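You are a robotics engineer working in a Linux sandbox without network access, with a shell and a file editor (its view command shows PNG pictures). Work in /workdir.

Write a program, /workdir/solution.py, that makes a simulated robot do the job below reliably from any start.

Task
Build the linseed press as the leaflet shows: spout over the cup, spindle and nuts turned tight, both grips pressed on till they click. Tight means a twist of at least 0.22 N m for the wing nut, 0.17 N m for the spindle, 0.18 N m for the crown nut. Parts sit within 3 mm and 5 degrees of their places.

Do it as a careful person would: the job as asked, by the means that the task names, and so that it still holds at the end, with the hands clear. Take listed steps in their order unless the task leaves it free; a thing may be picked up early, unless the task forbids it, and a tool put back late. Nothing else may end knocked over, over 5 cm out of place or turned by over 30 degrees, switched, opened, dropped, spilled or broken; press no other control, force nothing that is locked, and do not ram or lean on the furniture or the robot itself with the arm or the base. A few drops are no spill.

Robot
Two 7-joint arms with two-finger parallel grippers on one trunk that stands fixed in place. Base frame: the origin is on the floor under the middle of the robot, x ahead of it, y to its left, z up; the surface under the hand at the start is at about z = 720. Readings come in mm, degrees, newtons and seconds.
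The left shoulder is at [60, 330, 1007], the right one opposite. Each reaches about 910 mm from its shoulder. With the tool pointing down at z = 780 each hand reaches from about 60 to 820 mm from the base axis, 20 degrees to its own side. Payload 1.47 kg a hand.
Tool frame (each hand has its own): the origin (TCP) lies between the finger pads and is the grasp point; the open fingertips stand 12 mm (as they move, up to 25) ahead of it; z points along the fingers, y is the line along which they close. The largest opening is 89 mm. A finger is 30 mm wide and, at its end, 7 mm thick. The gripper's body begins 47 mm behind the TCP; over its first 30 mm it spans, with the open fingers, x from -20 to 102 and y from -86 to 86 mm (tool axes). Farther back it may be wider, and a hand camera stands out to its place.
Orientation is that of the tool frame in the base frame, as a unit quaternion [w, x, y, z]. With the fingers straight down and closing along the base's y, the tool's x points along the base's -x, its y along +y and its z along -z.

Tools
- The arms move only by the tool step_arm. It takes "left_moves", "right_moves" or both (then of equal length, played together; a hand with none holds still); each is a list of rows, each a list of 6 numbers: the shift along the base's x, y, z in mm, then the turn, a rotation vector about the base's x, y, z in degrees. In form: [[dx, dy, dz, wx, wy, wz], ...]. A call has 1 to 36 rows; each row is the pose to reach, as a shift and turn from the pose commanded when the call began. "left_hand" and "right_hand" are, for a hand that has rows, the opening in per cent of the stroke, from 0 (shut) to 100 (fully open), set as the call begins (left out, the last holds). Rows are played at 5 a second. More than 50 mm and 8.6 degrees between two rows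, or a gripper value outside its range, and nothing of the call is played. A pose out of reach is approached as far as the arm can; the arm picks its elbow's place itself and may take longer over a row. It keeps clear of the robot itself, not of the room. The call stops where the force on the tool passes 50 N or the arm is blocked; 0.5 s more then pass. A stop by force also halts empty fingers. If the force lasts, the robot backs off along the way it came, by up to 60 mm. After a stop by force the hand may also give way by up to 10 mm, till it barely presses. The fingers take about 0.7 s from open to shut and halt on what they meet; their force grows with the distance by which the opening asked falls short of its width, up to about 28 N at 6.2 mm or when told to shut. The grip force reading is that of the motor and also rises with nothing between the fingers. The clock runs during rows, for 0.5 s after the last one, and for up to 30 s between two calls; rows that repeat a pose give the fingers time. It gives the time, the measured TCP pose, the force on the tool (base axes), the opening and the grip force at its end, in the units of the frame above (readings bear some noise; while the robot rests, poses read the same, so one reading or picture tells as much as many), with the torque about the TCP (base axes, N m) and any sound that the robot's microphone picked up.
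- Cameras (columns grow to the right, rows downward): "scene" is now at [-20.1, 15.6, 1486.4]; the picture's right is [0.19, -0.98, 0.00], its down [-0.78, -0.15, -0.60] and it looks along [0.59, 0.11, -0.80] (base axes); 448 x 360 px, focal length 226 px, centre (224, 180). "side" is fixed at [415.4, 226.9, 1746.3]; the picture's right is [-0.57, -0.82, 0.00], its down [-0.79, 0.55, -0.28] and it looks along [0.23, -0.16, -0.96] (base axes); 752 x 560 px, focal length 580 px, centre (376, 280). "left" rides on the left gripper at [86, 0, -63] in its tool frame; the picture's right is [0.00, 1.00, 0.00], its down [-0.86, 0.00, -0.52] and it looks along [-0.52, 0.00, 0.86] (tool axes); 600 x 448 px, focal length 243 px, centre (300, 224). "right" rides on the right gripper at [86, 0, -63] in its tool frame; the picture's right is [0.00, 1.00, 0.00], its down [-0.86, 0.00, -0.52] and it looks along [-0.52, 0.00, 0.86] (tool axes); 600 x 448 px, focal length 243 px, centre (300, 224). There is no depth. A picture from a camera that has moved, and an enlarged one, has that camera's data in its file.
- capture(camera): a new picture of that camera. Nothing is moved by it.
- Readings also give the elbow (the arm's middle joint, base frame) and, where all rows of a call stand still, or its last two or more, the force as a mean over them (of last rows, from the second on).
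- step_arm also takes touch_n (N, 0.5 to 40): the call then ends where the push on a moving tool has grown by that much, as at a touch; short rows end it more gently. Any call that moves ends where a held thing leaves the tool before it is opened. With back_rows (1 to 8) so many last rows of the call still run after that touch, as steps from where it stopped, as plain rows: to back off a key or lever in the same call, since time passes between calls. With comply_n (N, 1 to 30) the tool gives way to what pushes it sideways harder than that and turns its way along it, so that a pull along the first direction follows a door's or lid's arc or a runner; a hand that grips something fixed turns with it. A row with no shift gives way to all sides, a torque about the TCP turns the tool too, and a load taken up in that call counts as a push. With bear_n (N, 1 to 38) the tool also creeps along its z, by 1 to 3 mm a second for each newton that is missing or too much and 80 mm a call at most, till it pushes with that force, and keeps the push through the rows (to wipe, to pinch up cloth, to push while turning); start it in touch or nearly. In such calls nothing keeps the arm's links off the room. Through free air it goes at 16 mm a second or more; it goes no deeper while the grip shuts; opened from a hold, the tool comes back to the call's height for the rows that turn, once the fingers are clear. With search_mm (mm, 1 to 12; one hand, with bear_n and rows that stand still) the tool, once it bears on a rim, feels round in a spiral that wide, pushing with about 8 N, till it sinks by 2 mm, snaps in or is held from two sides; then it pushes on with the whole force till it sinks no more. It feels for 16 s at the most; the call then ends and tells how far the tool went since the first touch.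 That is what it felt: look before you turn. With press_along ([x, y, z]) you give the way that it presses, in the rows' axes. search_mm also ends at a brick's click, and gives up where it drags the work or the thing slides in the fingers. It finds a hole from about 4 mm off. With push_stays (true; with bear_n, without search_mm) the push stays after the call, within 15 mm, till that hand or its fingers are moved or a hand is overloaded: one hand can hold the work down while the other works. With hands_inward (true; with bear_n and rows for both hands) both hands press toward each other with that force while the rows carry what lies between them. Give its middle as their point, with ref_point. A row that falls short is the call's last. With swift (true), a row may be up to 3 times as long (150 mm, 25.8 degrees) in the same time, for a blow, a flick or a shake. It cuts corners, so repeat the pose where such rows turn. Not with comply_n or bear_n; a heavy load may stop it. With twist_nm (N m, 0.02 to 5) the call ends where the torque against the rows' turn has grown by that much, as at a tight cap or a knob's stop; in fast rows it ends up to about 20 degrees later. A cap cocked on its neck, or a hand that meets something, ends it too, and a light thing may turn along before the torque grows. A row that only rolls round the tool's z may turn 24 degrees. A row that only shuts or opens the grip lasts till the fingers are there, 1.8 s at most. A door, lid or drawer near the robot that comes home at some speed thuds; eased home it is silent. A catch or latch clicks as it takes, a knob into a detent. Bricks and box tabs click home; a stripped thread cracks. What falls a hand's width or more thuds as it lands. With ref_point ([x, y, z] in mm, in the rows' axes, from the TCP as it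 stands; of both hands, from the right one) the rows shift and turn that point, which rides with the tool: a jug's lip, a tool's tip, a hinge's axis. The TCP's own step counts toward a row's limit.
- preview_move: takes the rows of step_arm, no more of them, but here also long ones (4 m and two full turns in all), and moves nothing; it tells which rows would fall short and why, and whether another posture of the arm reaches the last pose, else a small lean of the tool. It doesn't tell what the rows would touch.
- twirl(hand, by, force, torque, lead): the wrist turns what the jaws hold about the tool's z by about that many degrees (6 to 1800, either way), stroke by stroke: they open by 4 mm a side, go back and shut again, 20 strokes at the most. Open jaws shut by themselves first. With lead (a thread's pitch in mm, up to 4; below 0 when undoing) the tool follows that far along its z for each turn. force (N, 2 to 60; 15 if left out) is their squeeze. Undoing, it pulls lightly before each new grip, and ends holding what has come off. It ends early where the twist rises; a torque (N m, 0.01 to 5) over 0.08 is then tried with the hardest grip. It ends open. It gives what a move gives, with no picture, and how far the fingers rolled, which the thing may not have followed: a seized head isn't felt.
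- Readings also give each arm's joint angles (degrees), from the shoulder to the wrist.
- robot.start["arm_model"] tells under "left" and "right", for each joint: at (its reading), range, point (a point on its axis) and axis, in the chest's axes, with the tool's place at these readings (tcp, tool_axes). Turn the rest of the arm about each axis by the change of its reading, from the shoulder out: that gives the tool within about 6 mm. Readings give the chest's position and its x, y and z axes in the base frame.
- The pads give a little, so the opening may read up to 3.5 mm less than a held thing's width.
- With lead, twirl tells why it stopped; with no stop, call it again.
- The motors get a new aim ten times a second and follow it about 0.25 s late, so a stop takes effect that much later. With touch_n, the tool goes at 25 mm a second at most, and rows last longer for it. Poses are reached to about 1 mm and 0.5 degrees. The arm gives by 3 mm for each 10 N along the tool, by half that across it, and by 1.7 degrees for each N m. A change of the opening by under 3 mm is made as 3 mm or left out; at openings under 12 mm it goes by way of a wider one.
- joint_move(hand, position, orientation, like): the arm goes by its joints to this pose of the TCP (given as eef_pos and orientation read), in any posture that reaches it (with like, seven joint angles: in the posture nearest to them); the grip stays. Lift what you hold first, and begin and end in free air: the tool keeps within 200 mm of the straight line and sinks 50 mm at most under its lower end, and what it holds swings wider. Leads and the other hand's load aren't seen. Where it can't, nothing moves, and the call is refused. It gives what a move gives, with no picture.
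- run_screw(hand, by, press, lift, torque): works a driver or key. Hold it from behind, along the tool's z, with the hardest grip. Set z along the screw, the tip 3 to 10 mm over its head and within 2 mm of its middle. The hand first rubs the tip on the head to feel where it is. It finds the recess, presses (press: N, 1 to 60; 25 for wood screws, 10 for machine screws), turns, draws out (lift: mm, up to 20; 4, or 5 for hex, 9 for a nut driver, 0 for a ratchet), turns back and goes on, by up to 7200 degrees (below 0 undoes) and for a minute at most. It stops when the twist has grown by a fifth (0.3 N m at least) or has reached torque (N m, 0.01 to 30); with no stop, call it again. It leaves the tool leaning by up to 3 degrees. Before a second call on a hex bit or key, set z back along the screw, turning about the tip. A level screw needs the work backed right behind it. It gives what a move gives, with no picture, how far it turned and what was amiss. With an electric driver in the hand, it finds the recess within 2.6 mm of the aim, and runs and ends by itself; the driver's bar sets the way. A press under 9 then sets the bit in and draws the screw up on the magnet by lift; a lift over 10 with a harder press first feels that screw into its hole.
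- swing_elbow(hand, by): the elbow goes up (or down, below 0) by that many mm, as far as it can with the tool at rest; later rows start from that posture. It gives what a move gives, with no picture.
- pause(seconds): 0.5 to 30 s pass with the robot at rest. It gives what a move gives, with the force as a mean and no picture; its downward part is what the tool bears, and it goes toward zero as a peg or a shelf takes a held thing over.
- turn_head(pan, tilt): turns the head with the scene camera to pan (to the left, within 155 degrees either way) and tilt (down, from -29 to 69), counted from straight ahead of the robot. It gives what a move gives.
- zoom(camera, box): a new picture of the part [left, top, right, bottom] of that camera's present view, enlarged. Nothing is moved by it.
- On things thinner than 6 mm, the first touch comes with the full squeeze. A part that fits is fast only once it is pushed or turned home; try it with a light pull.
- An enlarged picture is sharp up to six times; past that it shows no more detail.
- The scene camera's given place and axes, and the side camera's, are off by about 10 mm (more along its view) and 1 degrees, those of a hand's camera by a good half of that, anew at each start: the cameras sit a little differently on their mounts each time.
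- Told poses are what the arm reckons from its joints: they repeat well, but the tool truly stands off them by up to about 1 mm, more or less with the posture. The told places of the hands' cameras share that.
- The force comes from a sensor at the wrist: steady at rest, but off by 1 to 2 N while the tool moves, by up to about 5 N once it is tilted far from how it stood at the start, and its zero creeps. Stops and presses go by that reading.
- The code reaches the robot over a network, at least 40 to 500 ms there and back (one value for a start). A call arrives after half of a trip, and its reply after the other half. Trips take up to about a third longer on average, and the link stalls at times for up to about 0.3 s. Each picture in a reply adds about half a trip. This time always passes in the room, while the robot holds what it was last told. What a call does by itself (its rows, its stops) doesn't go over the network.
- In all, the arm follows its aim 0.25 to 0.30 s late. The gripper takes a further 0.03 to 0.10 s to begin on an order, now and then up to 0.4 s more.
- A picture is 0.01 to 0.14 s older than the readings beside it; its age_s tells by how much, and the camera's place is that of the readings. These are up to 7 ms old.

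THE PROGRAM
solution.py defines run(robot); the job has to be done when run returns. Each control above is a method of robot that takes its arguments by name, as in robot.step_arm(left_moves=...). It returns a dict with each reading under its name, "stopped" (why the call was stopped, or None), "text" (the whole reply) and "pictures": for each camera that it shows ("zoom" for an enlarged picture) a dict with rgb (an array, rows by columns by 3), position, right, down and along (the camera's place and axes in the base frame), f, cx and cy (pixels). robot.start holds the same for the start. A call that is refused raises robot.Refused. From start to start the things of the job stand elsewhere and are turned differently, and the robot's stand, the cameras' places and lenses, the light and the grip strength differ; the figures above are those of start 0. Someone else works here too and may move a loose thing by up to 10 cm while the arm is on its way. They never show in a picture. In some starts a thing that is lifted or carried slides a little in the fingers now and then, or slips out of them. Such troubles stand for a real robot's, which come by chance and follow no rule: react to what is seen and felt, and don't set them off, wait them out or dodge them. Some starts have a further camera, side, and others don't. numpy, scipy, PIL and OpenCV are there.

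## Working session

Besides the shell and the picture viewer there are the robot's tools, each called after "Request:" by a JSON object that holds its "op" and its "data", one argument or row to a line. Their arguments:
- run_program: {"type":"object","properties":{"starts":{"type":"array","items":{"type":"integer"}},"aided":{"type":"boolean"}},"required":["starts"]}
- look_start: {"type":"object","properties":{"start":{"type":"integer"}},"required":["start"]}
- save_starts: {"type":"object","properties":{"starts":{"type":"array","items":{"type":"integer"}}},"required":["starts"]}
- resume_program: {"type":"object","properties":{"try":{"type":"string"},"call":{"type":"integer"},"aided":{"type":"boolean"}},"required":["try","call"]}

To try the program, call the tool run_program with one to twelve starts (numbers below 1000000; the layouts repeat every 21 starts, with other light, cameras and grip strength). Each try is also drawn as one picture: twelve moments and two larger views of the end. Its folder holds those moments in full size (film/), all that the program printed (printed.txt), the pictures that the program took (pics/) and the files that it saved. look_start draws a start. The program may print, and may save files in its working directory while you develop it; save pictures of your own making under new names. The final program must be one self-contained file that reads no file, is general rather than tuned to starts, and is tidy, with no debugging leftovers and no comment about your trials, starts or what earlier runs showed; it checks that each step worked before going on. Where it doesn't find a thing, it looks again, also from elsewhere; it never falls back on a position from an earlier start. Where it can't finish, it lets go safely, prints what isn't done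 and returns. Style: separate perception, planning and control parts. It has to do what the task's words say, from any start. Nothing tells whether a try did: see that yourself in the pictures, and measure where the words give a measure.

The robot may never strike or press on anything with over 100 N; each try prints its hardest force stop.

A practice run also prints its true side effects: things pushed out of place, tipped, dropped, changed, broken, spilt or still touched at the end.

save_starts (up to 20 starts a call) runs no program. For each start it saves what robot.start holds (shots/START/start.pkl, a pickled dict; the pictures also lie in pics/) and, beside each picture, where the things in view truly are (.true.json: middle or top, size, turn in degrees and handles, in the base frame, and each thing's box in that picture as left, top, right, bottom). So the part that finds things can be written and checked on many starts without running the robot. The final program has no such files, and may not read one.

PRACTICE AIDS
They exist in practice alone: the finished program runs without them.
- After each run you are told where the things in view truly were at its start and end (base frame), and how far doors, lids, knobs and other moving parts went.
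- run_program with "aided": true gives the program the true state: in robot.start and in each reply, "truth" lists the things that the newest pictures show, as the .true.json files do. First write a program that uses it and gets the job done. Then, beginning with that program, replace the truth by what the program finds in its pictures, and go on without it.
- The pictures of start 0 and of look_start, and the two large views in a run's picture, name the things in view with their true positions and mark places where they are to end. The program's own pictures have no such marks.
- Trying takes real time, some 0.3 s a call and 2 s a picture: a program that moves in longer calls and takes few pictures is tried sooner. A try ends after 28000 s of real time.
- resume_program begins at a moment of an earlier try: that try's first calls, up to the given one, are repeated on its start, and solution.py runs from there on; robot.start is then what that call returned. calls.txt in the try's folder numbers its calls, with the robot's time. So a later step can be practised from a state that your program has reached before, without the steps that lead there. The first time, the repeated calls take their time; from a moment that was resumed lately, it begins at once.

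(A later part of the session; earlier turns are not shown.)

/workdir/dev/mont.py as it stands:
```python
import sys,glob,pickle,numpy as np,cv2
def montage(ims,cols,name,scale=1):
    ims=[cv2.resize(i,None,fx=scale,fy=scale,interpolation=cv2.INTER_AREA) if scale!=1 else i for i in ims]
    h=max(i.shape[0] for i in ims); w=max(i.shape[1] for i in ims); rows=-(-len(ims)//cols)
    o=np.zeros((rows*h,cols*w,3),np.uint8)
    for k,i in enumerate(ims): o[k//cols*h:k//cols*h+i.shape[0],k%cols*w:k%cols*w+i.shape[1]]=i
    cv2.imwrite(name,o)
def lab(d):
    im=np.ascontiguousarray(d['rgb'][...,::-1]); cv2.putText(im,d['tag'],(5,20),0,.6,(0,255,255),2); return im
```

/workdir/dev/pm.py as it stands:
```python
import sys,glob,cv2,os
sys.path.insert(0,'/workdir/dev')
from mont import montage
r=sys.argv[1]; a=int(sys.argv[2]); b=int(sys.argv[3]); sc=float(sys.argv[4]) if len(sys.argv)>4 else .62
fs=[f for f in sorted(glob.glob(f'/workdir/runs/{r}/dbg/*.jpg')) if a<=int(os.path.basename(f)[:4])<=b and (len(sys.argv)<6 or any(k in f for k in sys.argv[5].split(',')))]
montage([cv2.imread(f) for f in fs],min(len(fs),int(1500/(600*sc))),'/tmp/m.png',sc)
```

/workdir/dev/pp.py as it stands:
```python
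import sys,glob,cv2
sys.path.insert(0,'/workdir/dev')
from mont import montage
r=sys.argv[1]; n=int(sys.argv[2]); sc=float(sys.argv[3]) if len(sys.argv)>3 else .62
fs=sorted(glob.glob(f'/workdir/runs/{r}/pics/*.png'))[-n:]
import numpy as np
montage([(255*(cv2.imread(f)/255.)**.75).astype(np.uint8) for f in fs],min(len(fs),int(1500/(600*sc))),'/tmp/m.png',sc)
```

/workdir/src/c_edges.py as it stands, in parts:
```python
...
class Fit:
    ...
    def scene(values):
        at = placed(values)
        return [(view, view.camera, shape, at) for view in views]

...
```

View /workdir/runs/025_start5/film.png

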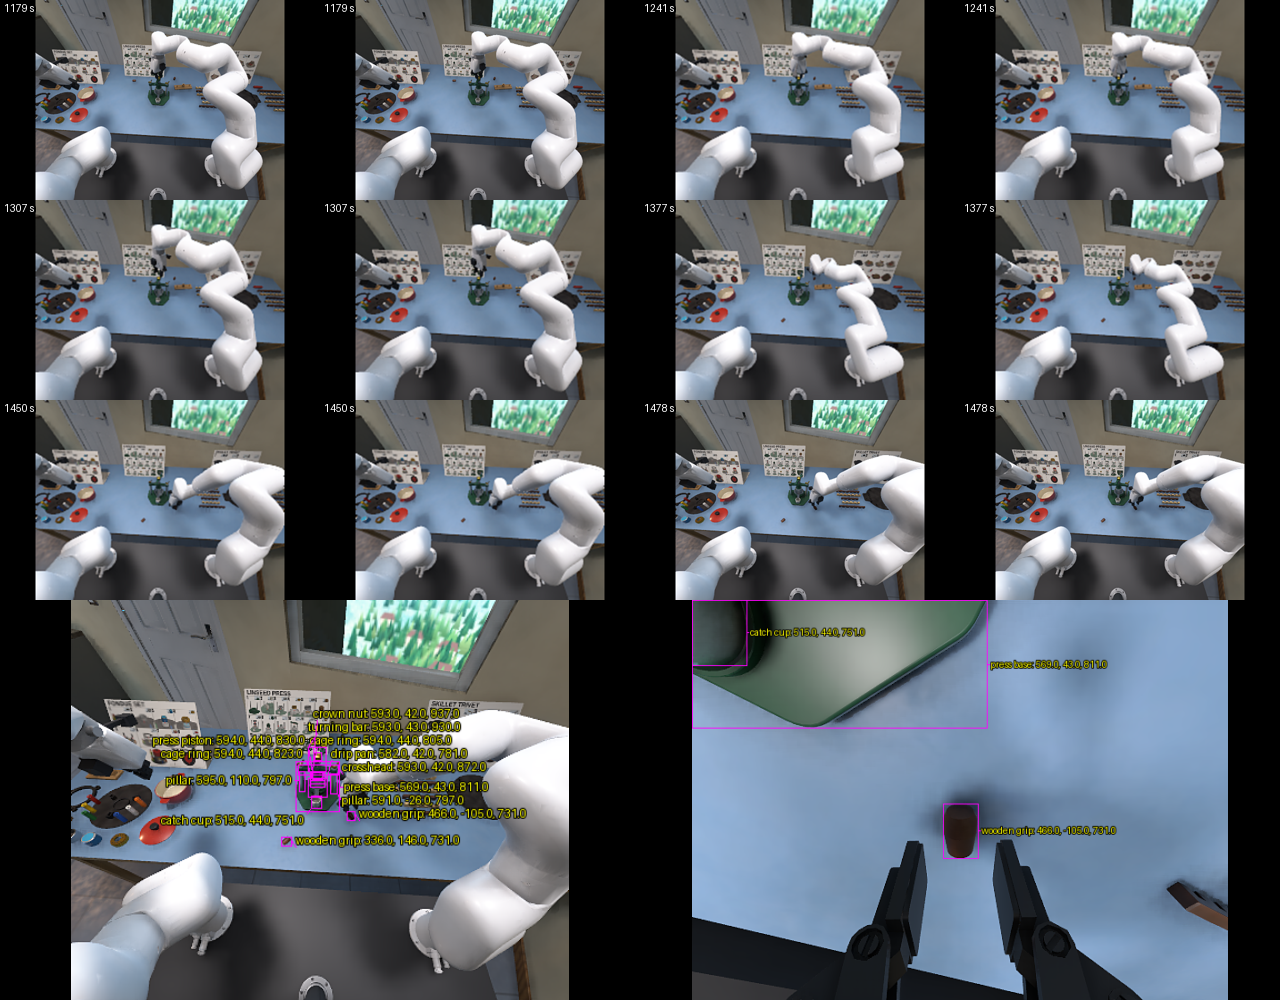

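```bash
cd /workdir; ls runs/014_start5/dbg | grep -i pillar; ls runs/022_start5/pics | wc -l; ls runs/022_start5/pics | tail -12; python3 dev/pm.py 014_start5 0 400 .6 pillar
```

```text
0220_look_at_pillar.jpg
0228_look_in_hand_pillar.jpg
0237_attempt_pillar.jpg
0242_look_at_pillar.jpg
0250_look_in_hand_pillar.jpg
0259_attempt_pillar.jpg
12
371_zoom.json
371_zoom.png
379_zoom.json
379_zoom.png
387_zoom.json
387_zoom.png
388_zoom.json
388_zoom.png
389_zoom.json
389_zoom.png
467_zoom.json
467_zoom.png
```

View /tmp/m.png

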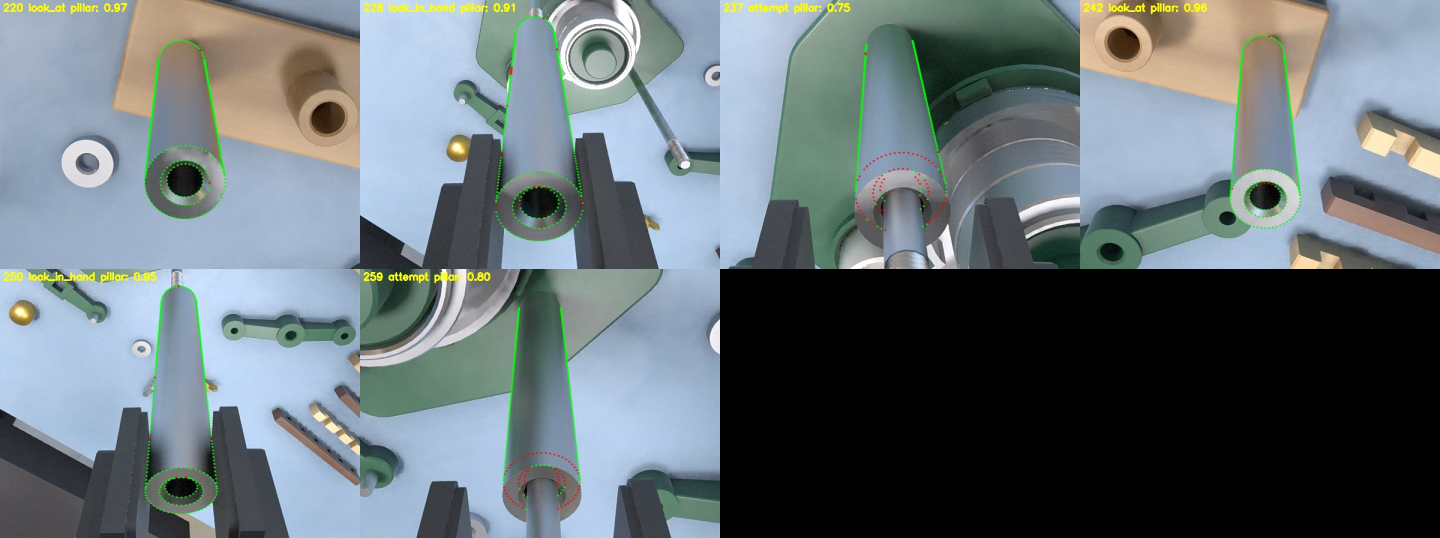

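```bash
cd /workdir; ./lg 014_start5 228 260 'FIT|touch_n|search'; ./lg 014_start5 0 400 'FIT attempt'; ls runs/014_start5/pics | grep png | tail -22 | tr '\n' ' '; python3 dev/pp.py 014_start5 16 .5
```

```text
[228] FIT look_in_hand sight_in_hand pillar 0.91 n=368 at [596.05 111.83 923.55] d [-0.37 0.27 0.17] w [0.37 -0.4 -0.]
[229] FIT look_at_press refine base 0.78 n=578 at [595.1 43.61 720.03] d [1.69 1.07 -1.03] w [0. 0. 0.1]
[230] FIT line_up refine guide 0.82 n=124 at [596.87 111.61 720.32] d [0.09 0.02 0.28] w [0. 0. 0.]
[232] 394.2 s r 9x[0. 0. -13.] {touch_n: 4} -> [590.3 105.4 1022.8] F [0.1 0.2 -2.2] w 19.6 
[233] 399.9 s r 31x[0. 0. -154.8] {touch_n: 4} -> [589.7 104.9 912.0] F [-0.2 0.1 -2.3] w 19.6 [39 39 0 73 0 59 -4] STOP touch; the commanded pose now lies on the rows line as far along as t
[234] 420.1 s r 2x[0. 0. 0.] {bear_n: 8 search_mm: 3 press_along: [0 0 -1]} -> [588.0 104.1 862.8] F [3.2 -0.3 5.1] M [0.15 -0.03 -0.05] w 18.5 the right tool went since the first touch: [-1
[237] FIT attempt refine pillar 0.75 n=352 at [595.8 110.49 729.4] d [-1.16 -1.15 -4.62] w [0.03 -0.08 0.]
[242] FIT look_at locate pillar 0.91 n=361 at [728.41 -247.35 733.55] d [0.2 -0.53 3.88] w [0. 0. 0.]
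[242] FIT look_at refine pillar 0.96 n=361 at [728.78 -247.19 732.78] d [-0.06 -0.03 -0.77] w [0.17 -0.39 -0.]
[244] 435.9 s r 14x[-0. -0. -60.] {touch_n: 5} -> [727.8 -247.4 863.0] F [0.2 -0.3 0.2] w 36.0 
[250] FIT look_in_hand sight_in_hand pillar 0.95 n=318 at [593.95 -25.15 922.03] d [-0.39 -0.65 -0.15] w [-0.01 -0.05 0.]
[251] FIT look_at_press refine base 0.76 n=628 at [594.43 43.99 719.27] d [-0.67 0.06 -0.77] w [0. 0. 0.74]
[252] FIT line_up refine guide 0.85 n=164 at [593.44 -24.26 719.68] d [-0.19 -0.25 0.42] w [0. 0. 0.]
[254] 452.3 s r 9x[0. 0. -13.] {touch_n: 4} -> [594.3 -23.3 1024.8] F [0.2 -0.1 -2.2] w 19.6 
[255] 457.3 s r 31x[0. 0. -154.8] {touch_n: 4} -> [593.7 -23.9 929.7] F [0.2 -0.3 -2.0] w 19.6 [29 31 0 81 0 69 -14] STOP touch; the commanded pose now lies on the rows line as far along as 
[256] 467.9 s r 2x[0. 0. 0.] {bear_n: 8 search_mm: 3 press_along: [0 0 -1]} -> [593.1 -24.7 866.4] F [0.5 -0.1 -1.4] w 18.5 [29 33 1 89 0 58 -14] STOP it sank and bears again or is held from
[259] FIT attempt refine pillar 0.80 n=305 at [592.24 -25.53 731.17] d [-1.28 -1.34 -2.21] w [0.06 -0.07 -0.]
[64] FIT attempt refine cup 0.90 n=608 at [515.01 44.02 736.08] d [0.73 -0.41 1.39] w [-0.02 0.02 0.]
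[83] FIT attempt refine pan 0.84 n=875 at [593.51 42.39 773.44] d [0.6 -0.09 1.62] w [-0.08 -0.15 -0.03]
[103] FIT attempt refine plate 0.90 n=1167 at [593.44 41.96 777.65] d [0.21 -0.64 1.53] w [0.02 0.01 0.]
[125] FIT attempt refine ring 0.81 n=1430 at [594.67 42.36 778.19] d [-0.02 -0.09 0.28] w [0.13 0.12 0.]
[147] FIT attempt refine puck 0.36 n=433 at [593.18 40.04 787.62] d [-1.51 -1.44 -2.62] w [-5.69 0.08 0.]
[172] FIT attempt refine ring 0.87 n=1410 at [593.63 44.12 795.81] d [0.1 1.49 -0.07] w [0.11 0.1 -0.]
[192] FIT attempt refine ring 0.81 n=1526 at [594.05 43.9 813.99] d [0.36 -0.17 0.07] w [0.19 0.14 -0.]
[213] FIT attempt refine piston 0.88 n=418 at [593.9 44.03 813.2] d [-0.57 0.27 -1.63] w [0.01 0.08 0.]
[237] FIT attempt refine pillar 0.75 n=352 at [595.8 110.49 729.4] d [-1.16 -1.15 -4.62] w [0.03 -0.08 0.]
[259] FIT attempt refine pillar 0.80 n=305 at [592.24 -25.53 731.17] d [-1.28 -1.34 -2.21] w [0.06 -0.07 -0.]
[280] FIT attempt refine crosshead 0.84 n=445 at [593.28 42.66 861.19] d [-1.26 -1.53 1.35] w [0.35 -0.32 0.21]
[302] FIT attempt refine washer 0.91 n=340 at [595.85 111.11 879.04] d [-0.23 0.89 1.12] w [0.05 -0.39 -0.]
[325] FIT attempt refine washer 0.42 n=362 at [592.63 -25.41 879.9] d [-0.41 -0.12 1.2] w [-2.89 7.32 0.]
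267_zoom.png 275_zoom.png 280_zoom.png 289_zoom.png 290_zoom.png 291_zoom.png 299_zoom.png 304_zoom.png 313_zoom.png 314_zoom.png 315_zoom.png 321_zoom.png 329_zoom.png 336_zoom.png 337_zoom.png 338_zoom.png 345_zoom.png 352_zoom.png 360_zoom.png 362_zoom.png 363_zoom.png 369_zoom.png 
```

View /tmp/m.png

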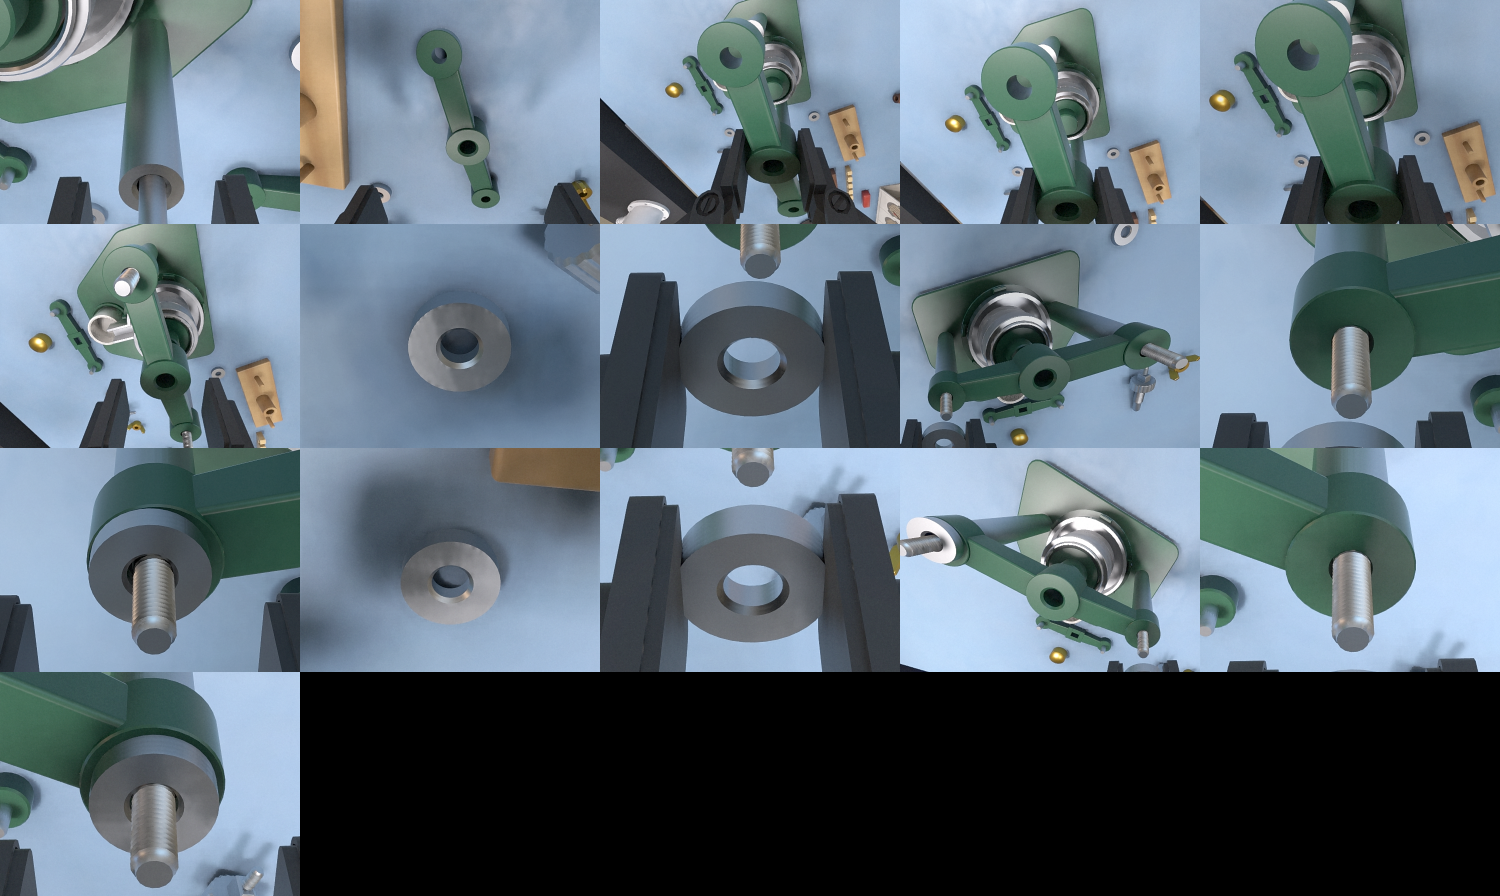

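```bash
cd /workdir; ls shots/12/pics; python3 - <<'E'
import cv2,glob
a=cv2.imread(glob.glob('/workdir/shots/12/pics/*scene.png')[0]); 
fs=glob.glob('/workdir/shots/12/pics/*side.png')
a=cv2.resize(a,None,fx=2,fy=2,interpolation=cv2.INTER_CUBIC)
import numpy as np
r=cv2.imread(glob.glob('/workdir/shots/12/pics/*right.png')[0])
o=np.zeros((720,1500,3),np.uint8); o[:,:896]=a; o[:448,900:]=r
cv2.imwrite('/tmp/m.png',o)
E
```

```text
000_left.json
000_left.png
000_left.true.json
000_right.json
000_right.png
000_right.true.json
000_scene.json
000_scene.png
000_scene.true.json
000_side.json
000_side.png
000_side.true.json
```

View /tmp/m.png

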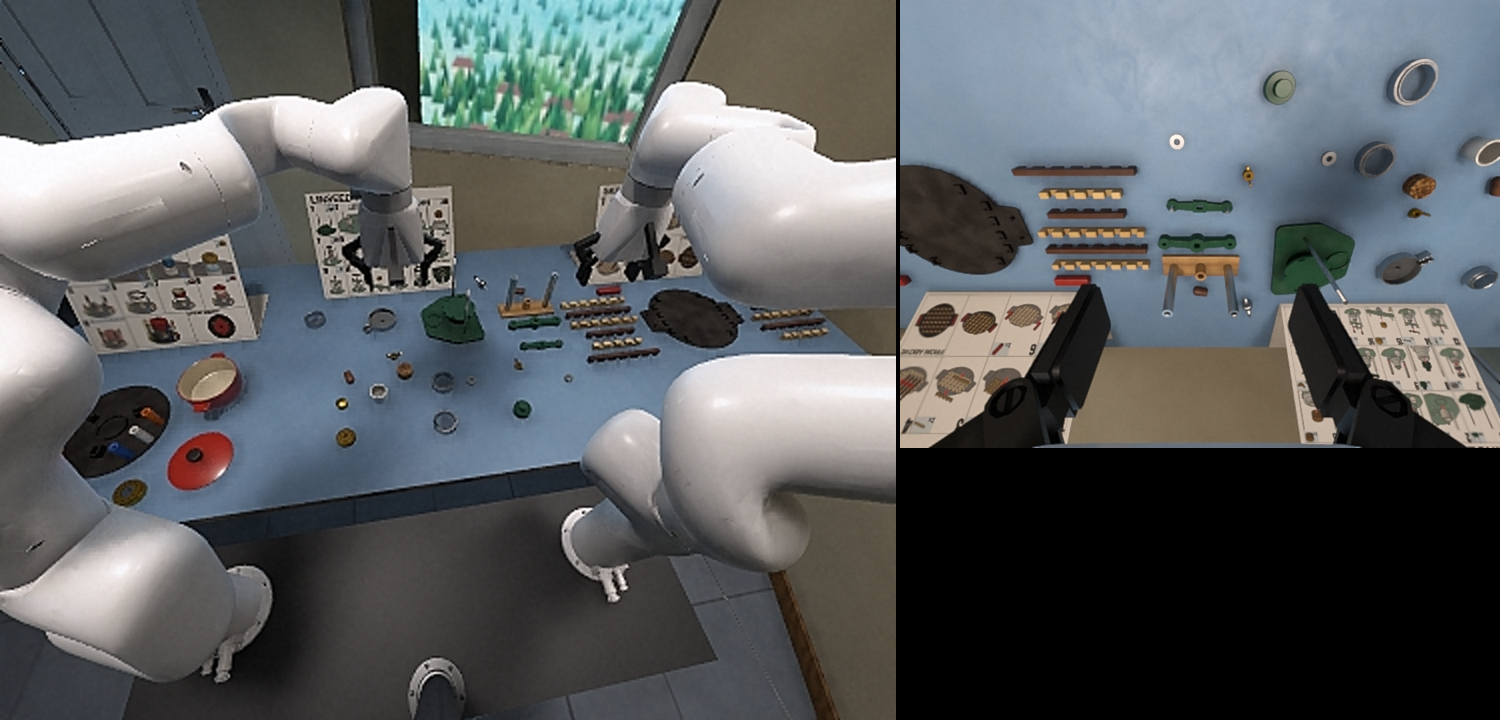

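```bash
cd /workdir; grep -h -i -A2 "reach\|short" runs/*/log.txt | cut -c1-520 | head -14; grep -h -o "it sank[^|]*\|it felt[^|]*\|gave up[^|]*\|nothing[^|]*" runs/*/log.txt | cut -c1-160 | sort | uniq -c | sort -rn | head; grep -h -o "heard: [a-z, ]*" runs/*/log.txt | sort | uniq -c
```

```text
[485] 834.7 step_arm l 1x[0. 0. 0. 0. 0. 0.] {'left_hand': 56.3} -> [606.5, 107.9, 912.6] F [-0.7, -0.3, -0.4] w 50.1   left hand out of reach, approached as far as the arm can: row 1 (row 1: the arm can't take that pose from this posture; short by 0.0 mm and 3.0 degrees)
--
[639] 1185.6 step_arm r 20x[   0.      0.     -1.11   -2.31   -0.59 -266.39] {'twist_nm': 0.2} -> [592.6, 42.3, 962.9] F [-3.3, -3.8, 1.6] M [0.1, 0.18, -0.02] w 26.4   right hand out of reach, approached as far as the arm can: row 6 (row 6: joint 7 at its end (1 is at the shoulder); short by 0.0 mm and 11.0 degrees)
[640] 1186.7 step_arm r 23x[   0.      0.     -1.31   -2.73   -0.7  -315.59] {'twist_nm': 0.2} -> [592.6, 42.3, 962.8] F [-3.0, -4.2, 1.5] M [0.05, 0.19, 0.01] w 26.4   right hand out of reach, approached as far as the arm can: row 1 (row 1: joint 7 at its end (1 is at the shoulder); short by 0.0 mm and 13.0 degrees)
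[641] 1187.7 step_arm r 23x[   0.      0.     -1.31   -2.74   -0.7  -315.69] {'twist_nm': 0.2} -> [592.6, 42.3, 962.8] F [-3.1, -4.1, 1.8] w 26.4   right hand out of reach, approached as far as the arm can: row 1 (row 1: joint 7 at its end (1 is at the shoulder); short by 0.0 mm and 14.0 degrees)
[642] 1188.7 step_arm r 23x[   0.      0.     -1.31   -2.74   -0.7  -315.69] {'twist_nm': 0.2} -> [592.7, 42.3, 962.8] F [-3.1, -4.0, 1.7] w 26.4   right hand out of reach, approached as far as the arm can: row 1 (row 1: joint 7 at its end (1 is at the shoulder); short by 0.0 mm and 14.0 degrees)
[643] 1189.7 step_arm r 23x[   0.      0.     -1.31   -2.74   -0.7  -315.69] {'twist_nm': 0.2} -> [592.7, 42.3, 962.8] F [-3.2, -4.2, 1.7] w 26.4   right hand out of reach, approached as far as the arm can: row 1 (row 1: joint 7 at its end (1 is at the shoulder); short by 0.0 mm and 14.0 degrees)
[644] 1190.8 step_arm r 23x[   0.      0.     -1.31   -2.74   -0.7  -315.69] {'twist_nm': 0.2} -> [592.7, 42.3, 962.8] F [-2.9, -4.0, 1.8] M [0.08, 0.14, -0.01] w 26.4   right hand out of reach, approached as far as the arm can: row 1 (row 1: joint 7 at its end (1 is at the shoulder); short by 0.0 mm and 14.0 degrees)
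[645] 1191.8 step_arm r 23x[   0.      0.     -1.31   -2.74   -0.7  -315.69] {'twist_nm': 0.2} -> [592.7, 42.3, 962.8] F [-3.1, -4.0, 1.7] w 26.4   right hand out of reach, approached as far as the arm can: row 1 (row 1: joint 7 at its end (1 is at the shoulder); short by 0.0 mm and 14.0 degrees)
[646] 1192.8 step_arm r 23x[   0.      0.     -1.31   -2.74   -0.7  -315.69] {'twist_nm': 0.2} -> [592.7, 42.3, 962.8] F [-3.0, -3.9, 1.8] w 26.4   right hand out of reach, approached as far as the arm can: row 1 (row 1: joint 7 at its end (1 is at the shoulder); short by 0.0 mm and 14.0 degrees)
[647] 1193.8 step_arm r 23x[   0.      0.     -1.31   -2.74   -0.7  -315.69] {'twist_nm': 0.2} -> [592.7, 42.3, 962.8] F [-3.0, -4.0, 1.7] M [0.08, 0.13, -0.01] w 26.4   right hand out of reach, approached as far as the arm can: row 1 (row 1: joint 7 at its end (1 is at the shoulder); short by 0.0 mm and 14.0 degrees)
[648] 1194.8 step_arm r 23x[   0.      0.     -1.31   -2.74   -0.7  -315.69] {'twist_nm': 0.2} -> [592.7, 42.3, 962.8] F [-3.1, -3.8, 1.6] w 26.4   right hand out of reach, approached as far as the arm can: row 1 (row 1: joint 7 at its end (1 is at the shoulder); short by 0.0 mm and 14.0 degrees)
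[649] 1195.8 step_arm r 23x[   0.      0.     -1.31   -2.74   -0.7  -315.69] {'twist_nm': 0.2} -> [592.7, 42.3, 962.8] F [-3.0, -4.0, 1.7] w 26.4   right hand out of reach, approached as far as the arm can: row 1 (row 1: joint 7 at its end (1 is at the shoulder); short by 0.0 mm and 14.0 degrees)
[650] 1196.9 step_arm r 23x[   0.      0.     -1.31   -2.74   -0.7  -315.69] {'twist_nm': 0.2} -> [592.7, 42.3, 962.8] F [-3.0, -4.1, 1.8] M [0.1, 0.12, -0.01] w 26.4   right hand out of reach, approached as far as the arm can: row 1 (row 1: joint 7 at its end (1 is at the shoulder); short by 0.0 mm and 14.0 degrees)
      6 gave up
      4 nothing moved
      3 gave up")
      1 it sank and bears again, or is held from two sides;  the right tool went since the first touch: [-2.5, -3.6, -5.3]
      1 it sank and bears again, or is held from two sides;  the right tool went since the first touch: [-1.5, -1.0, -0.3]
      1 it sank and bears again, or is held from two sides;  the right tool went since the first touch: [-1.4, -2.0, -0.1]
      1 it sank and bears again, or is held from two sides;  the right tool went since the first touch: [-1.2, -1.2, -0.3]
      1 it sank and bears again, or is held from two sides;  the left tool went since the first touch: [-0.7, 0.7, 0.2]
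      1 it sank and bears again, or is held from two sides;  the left tool went since the first touch: [-0.4, 0.6, -22.4]
      2 heard: thud
      1 heard: thud 
```

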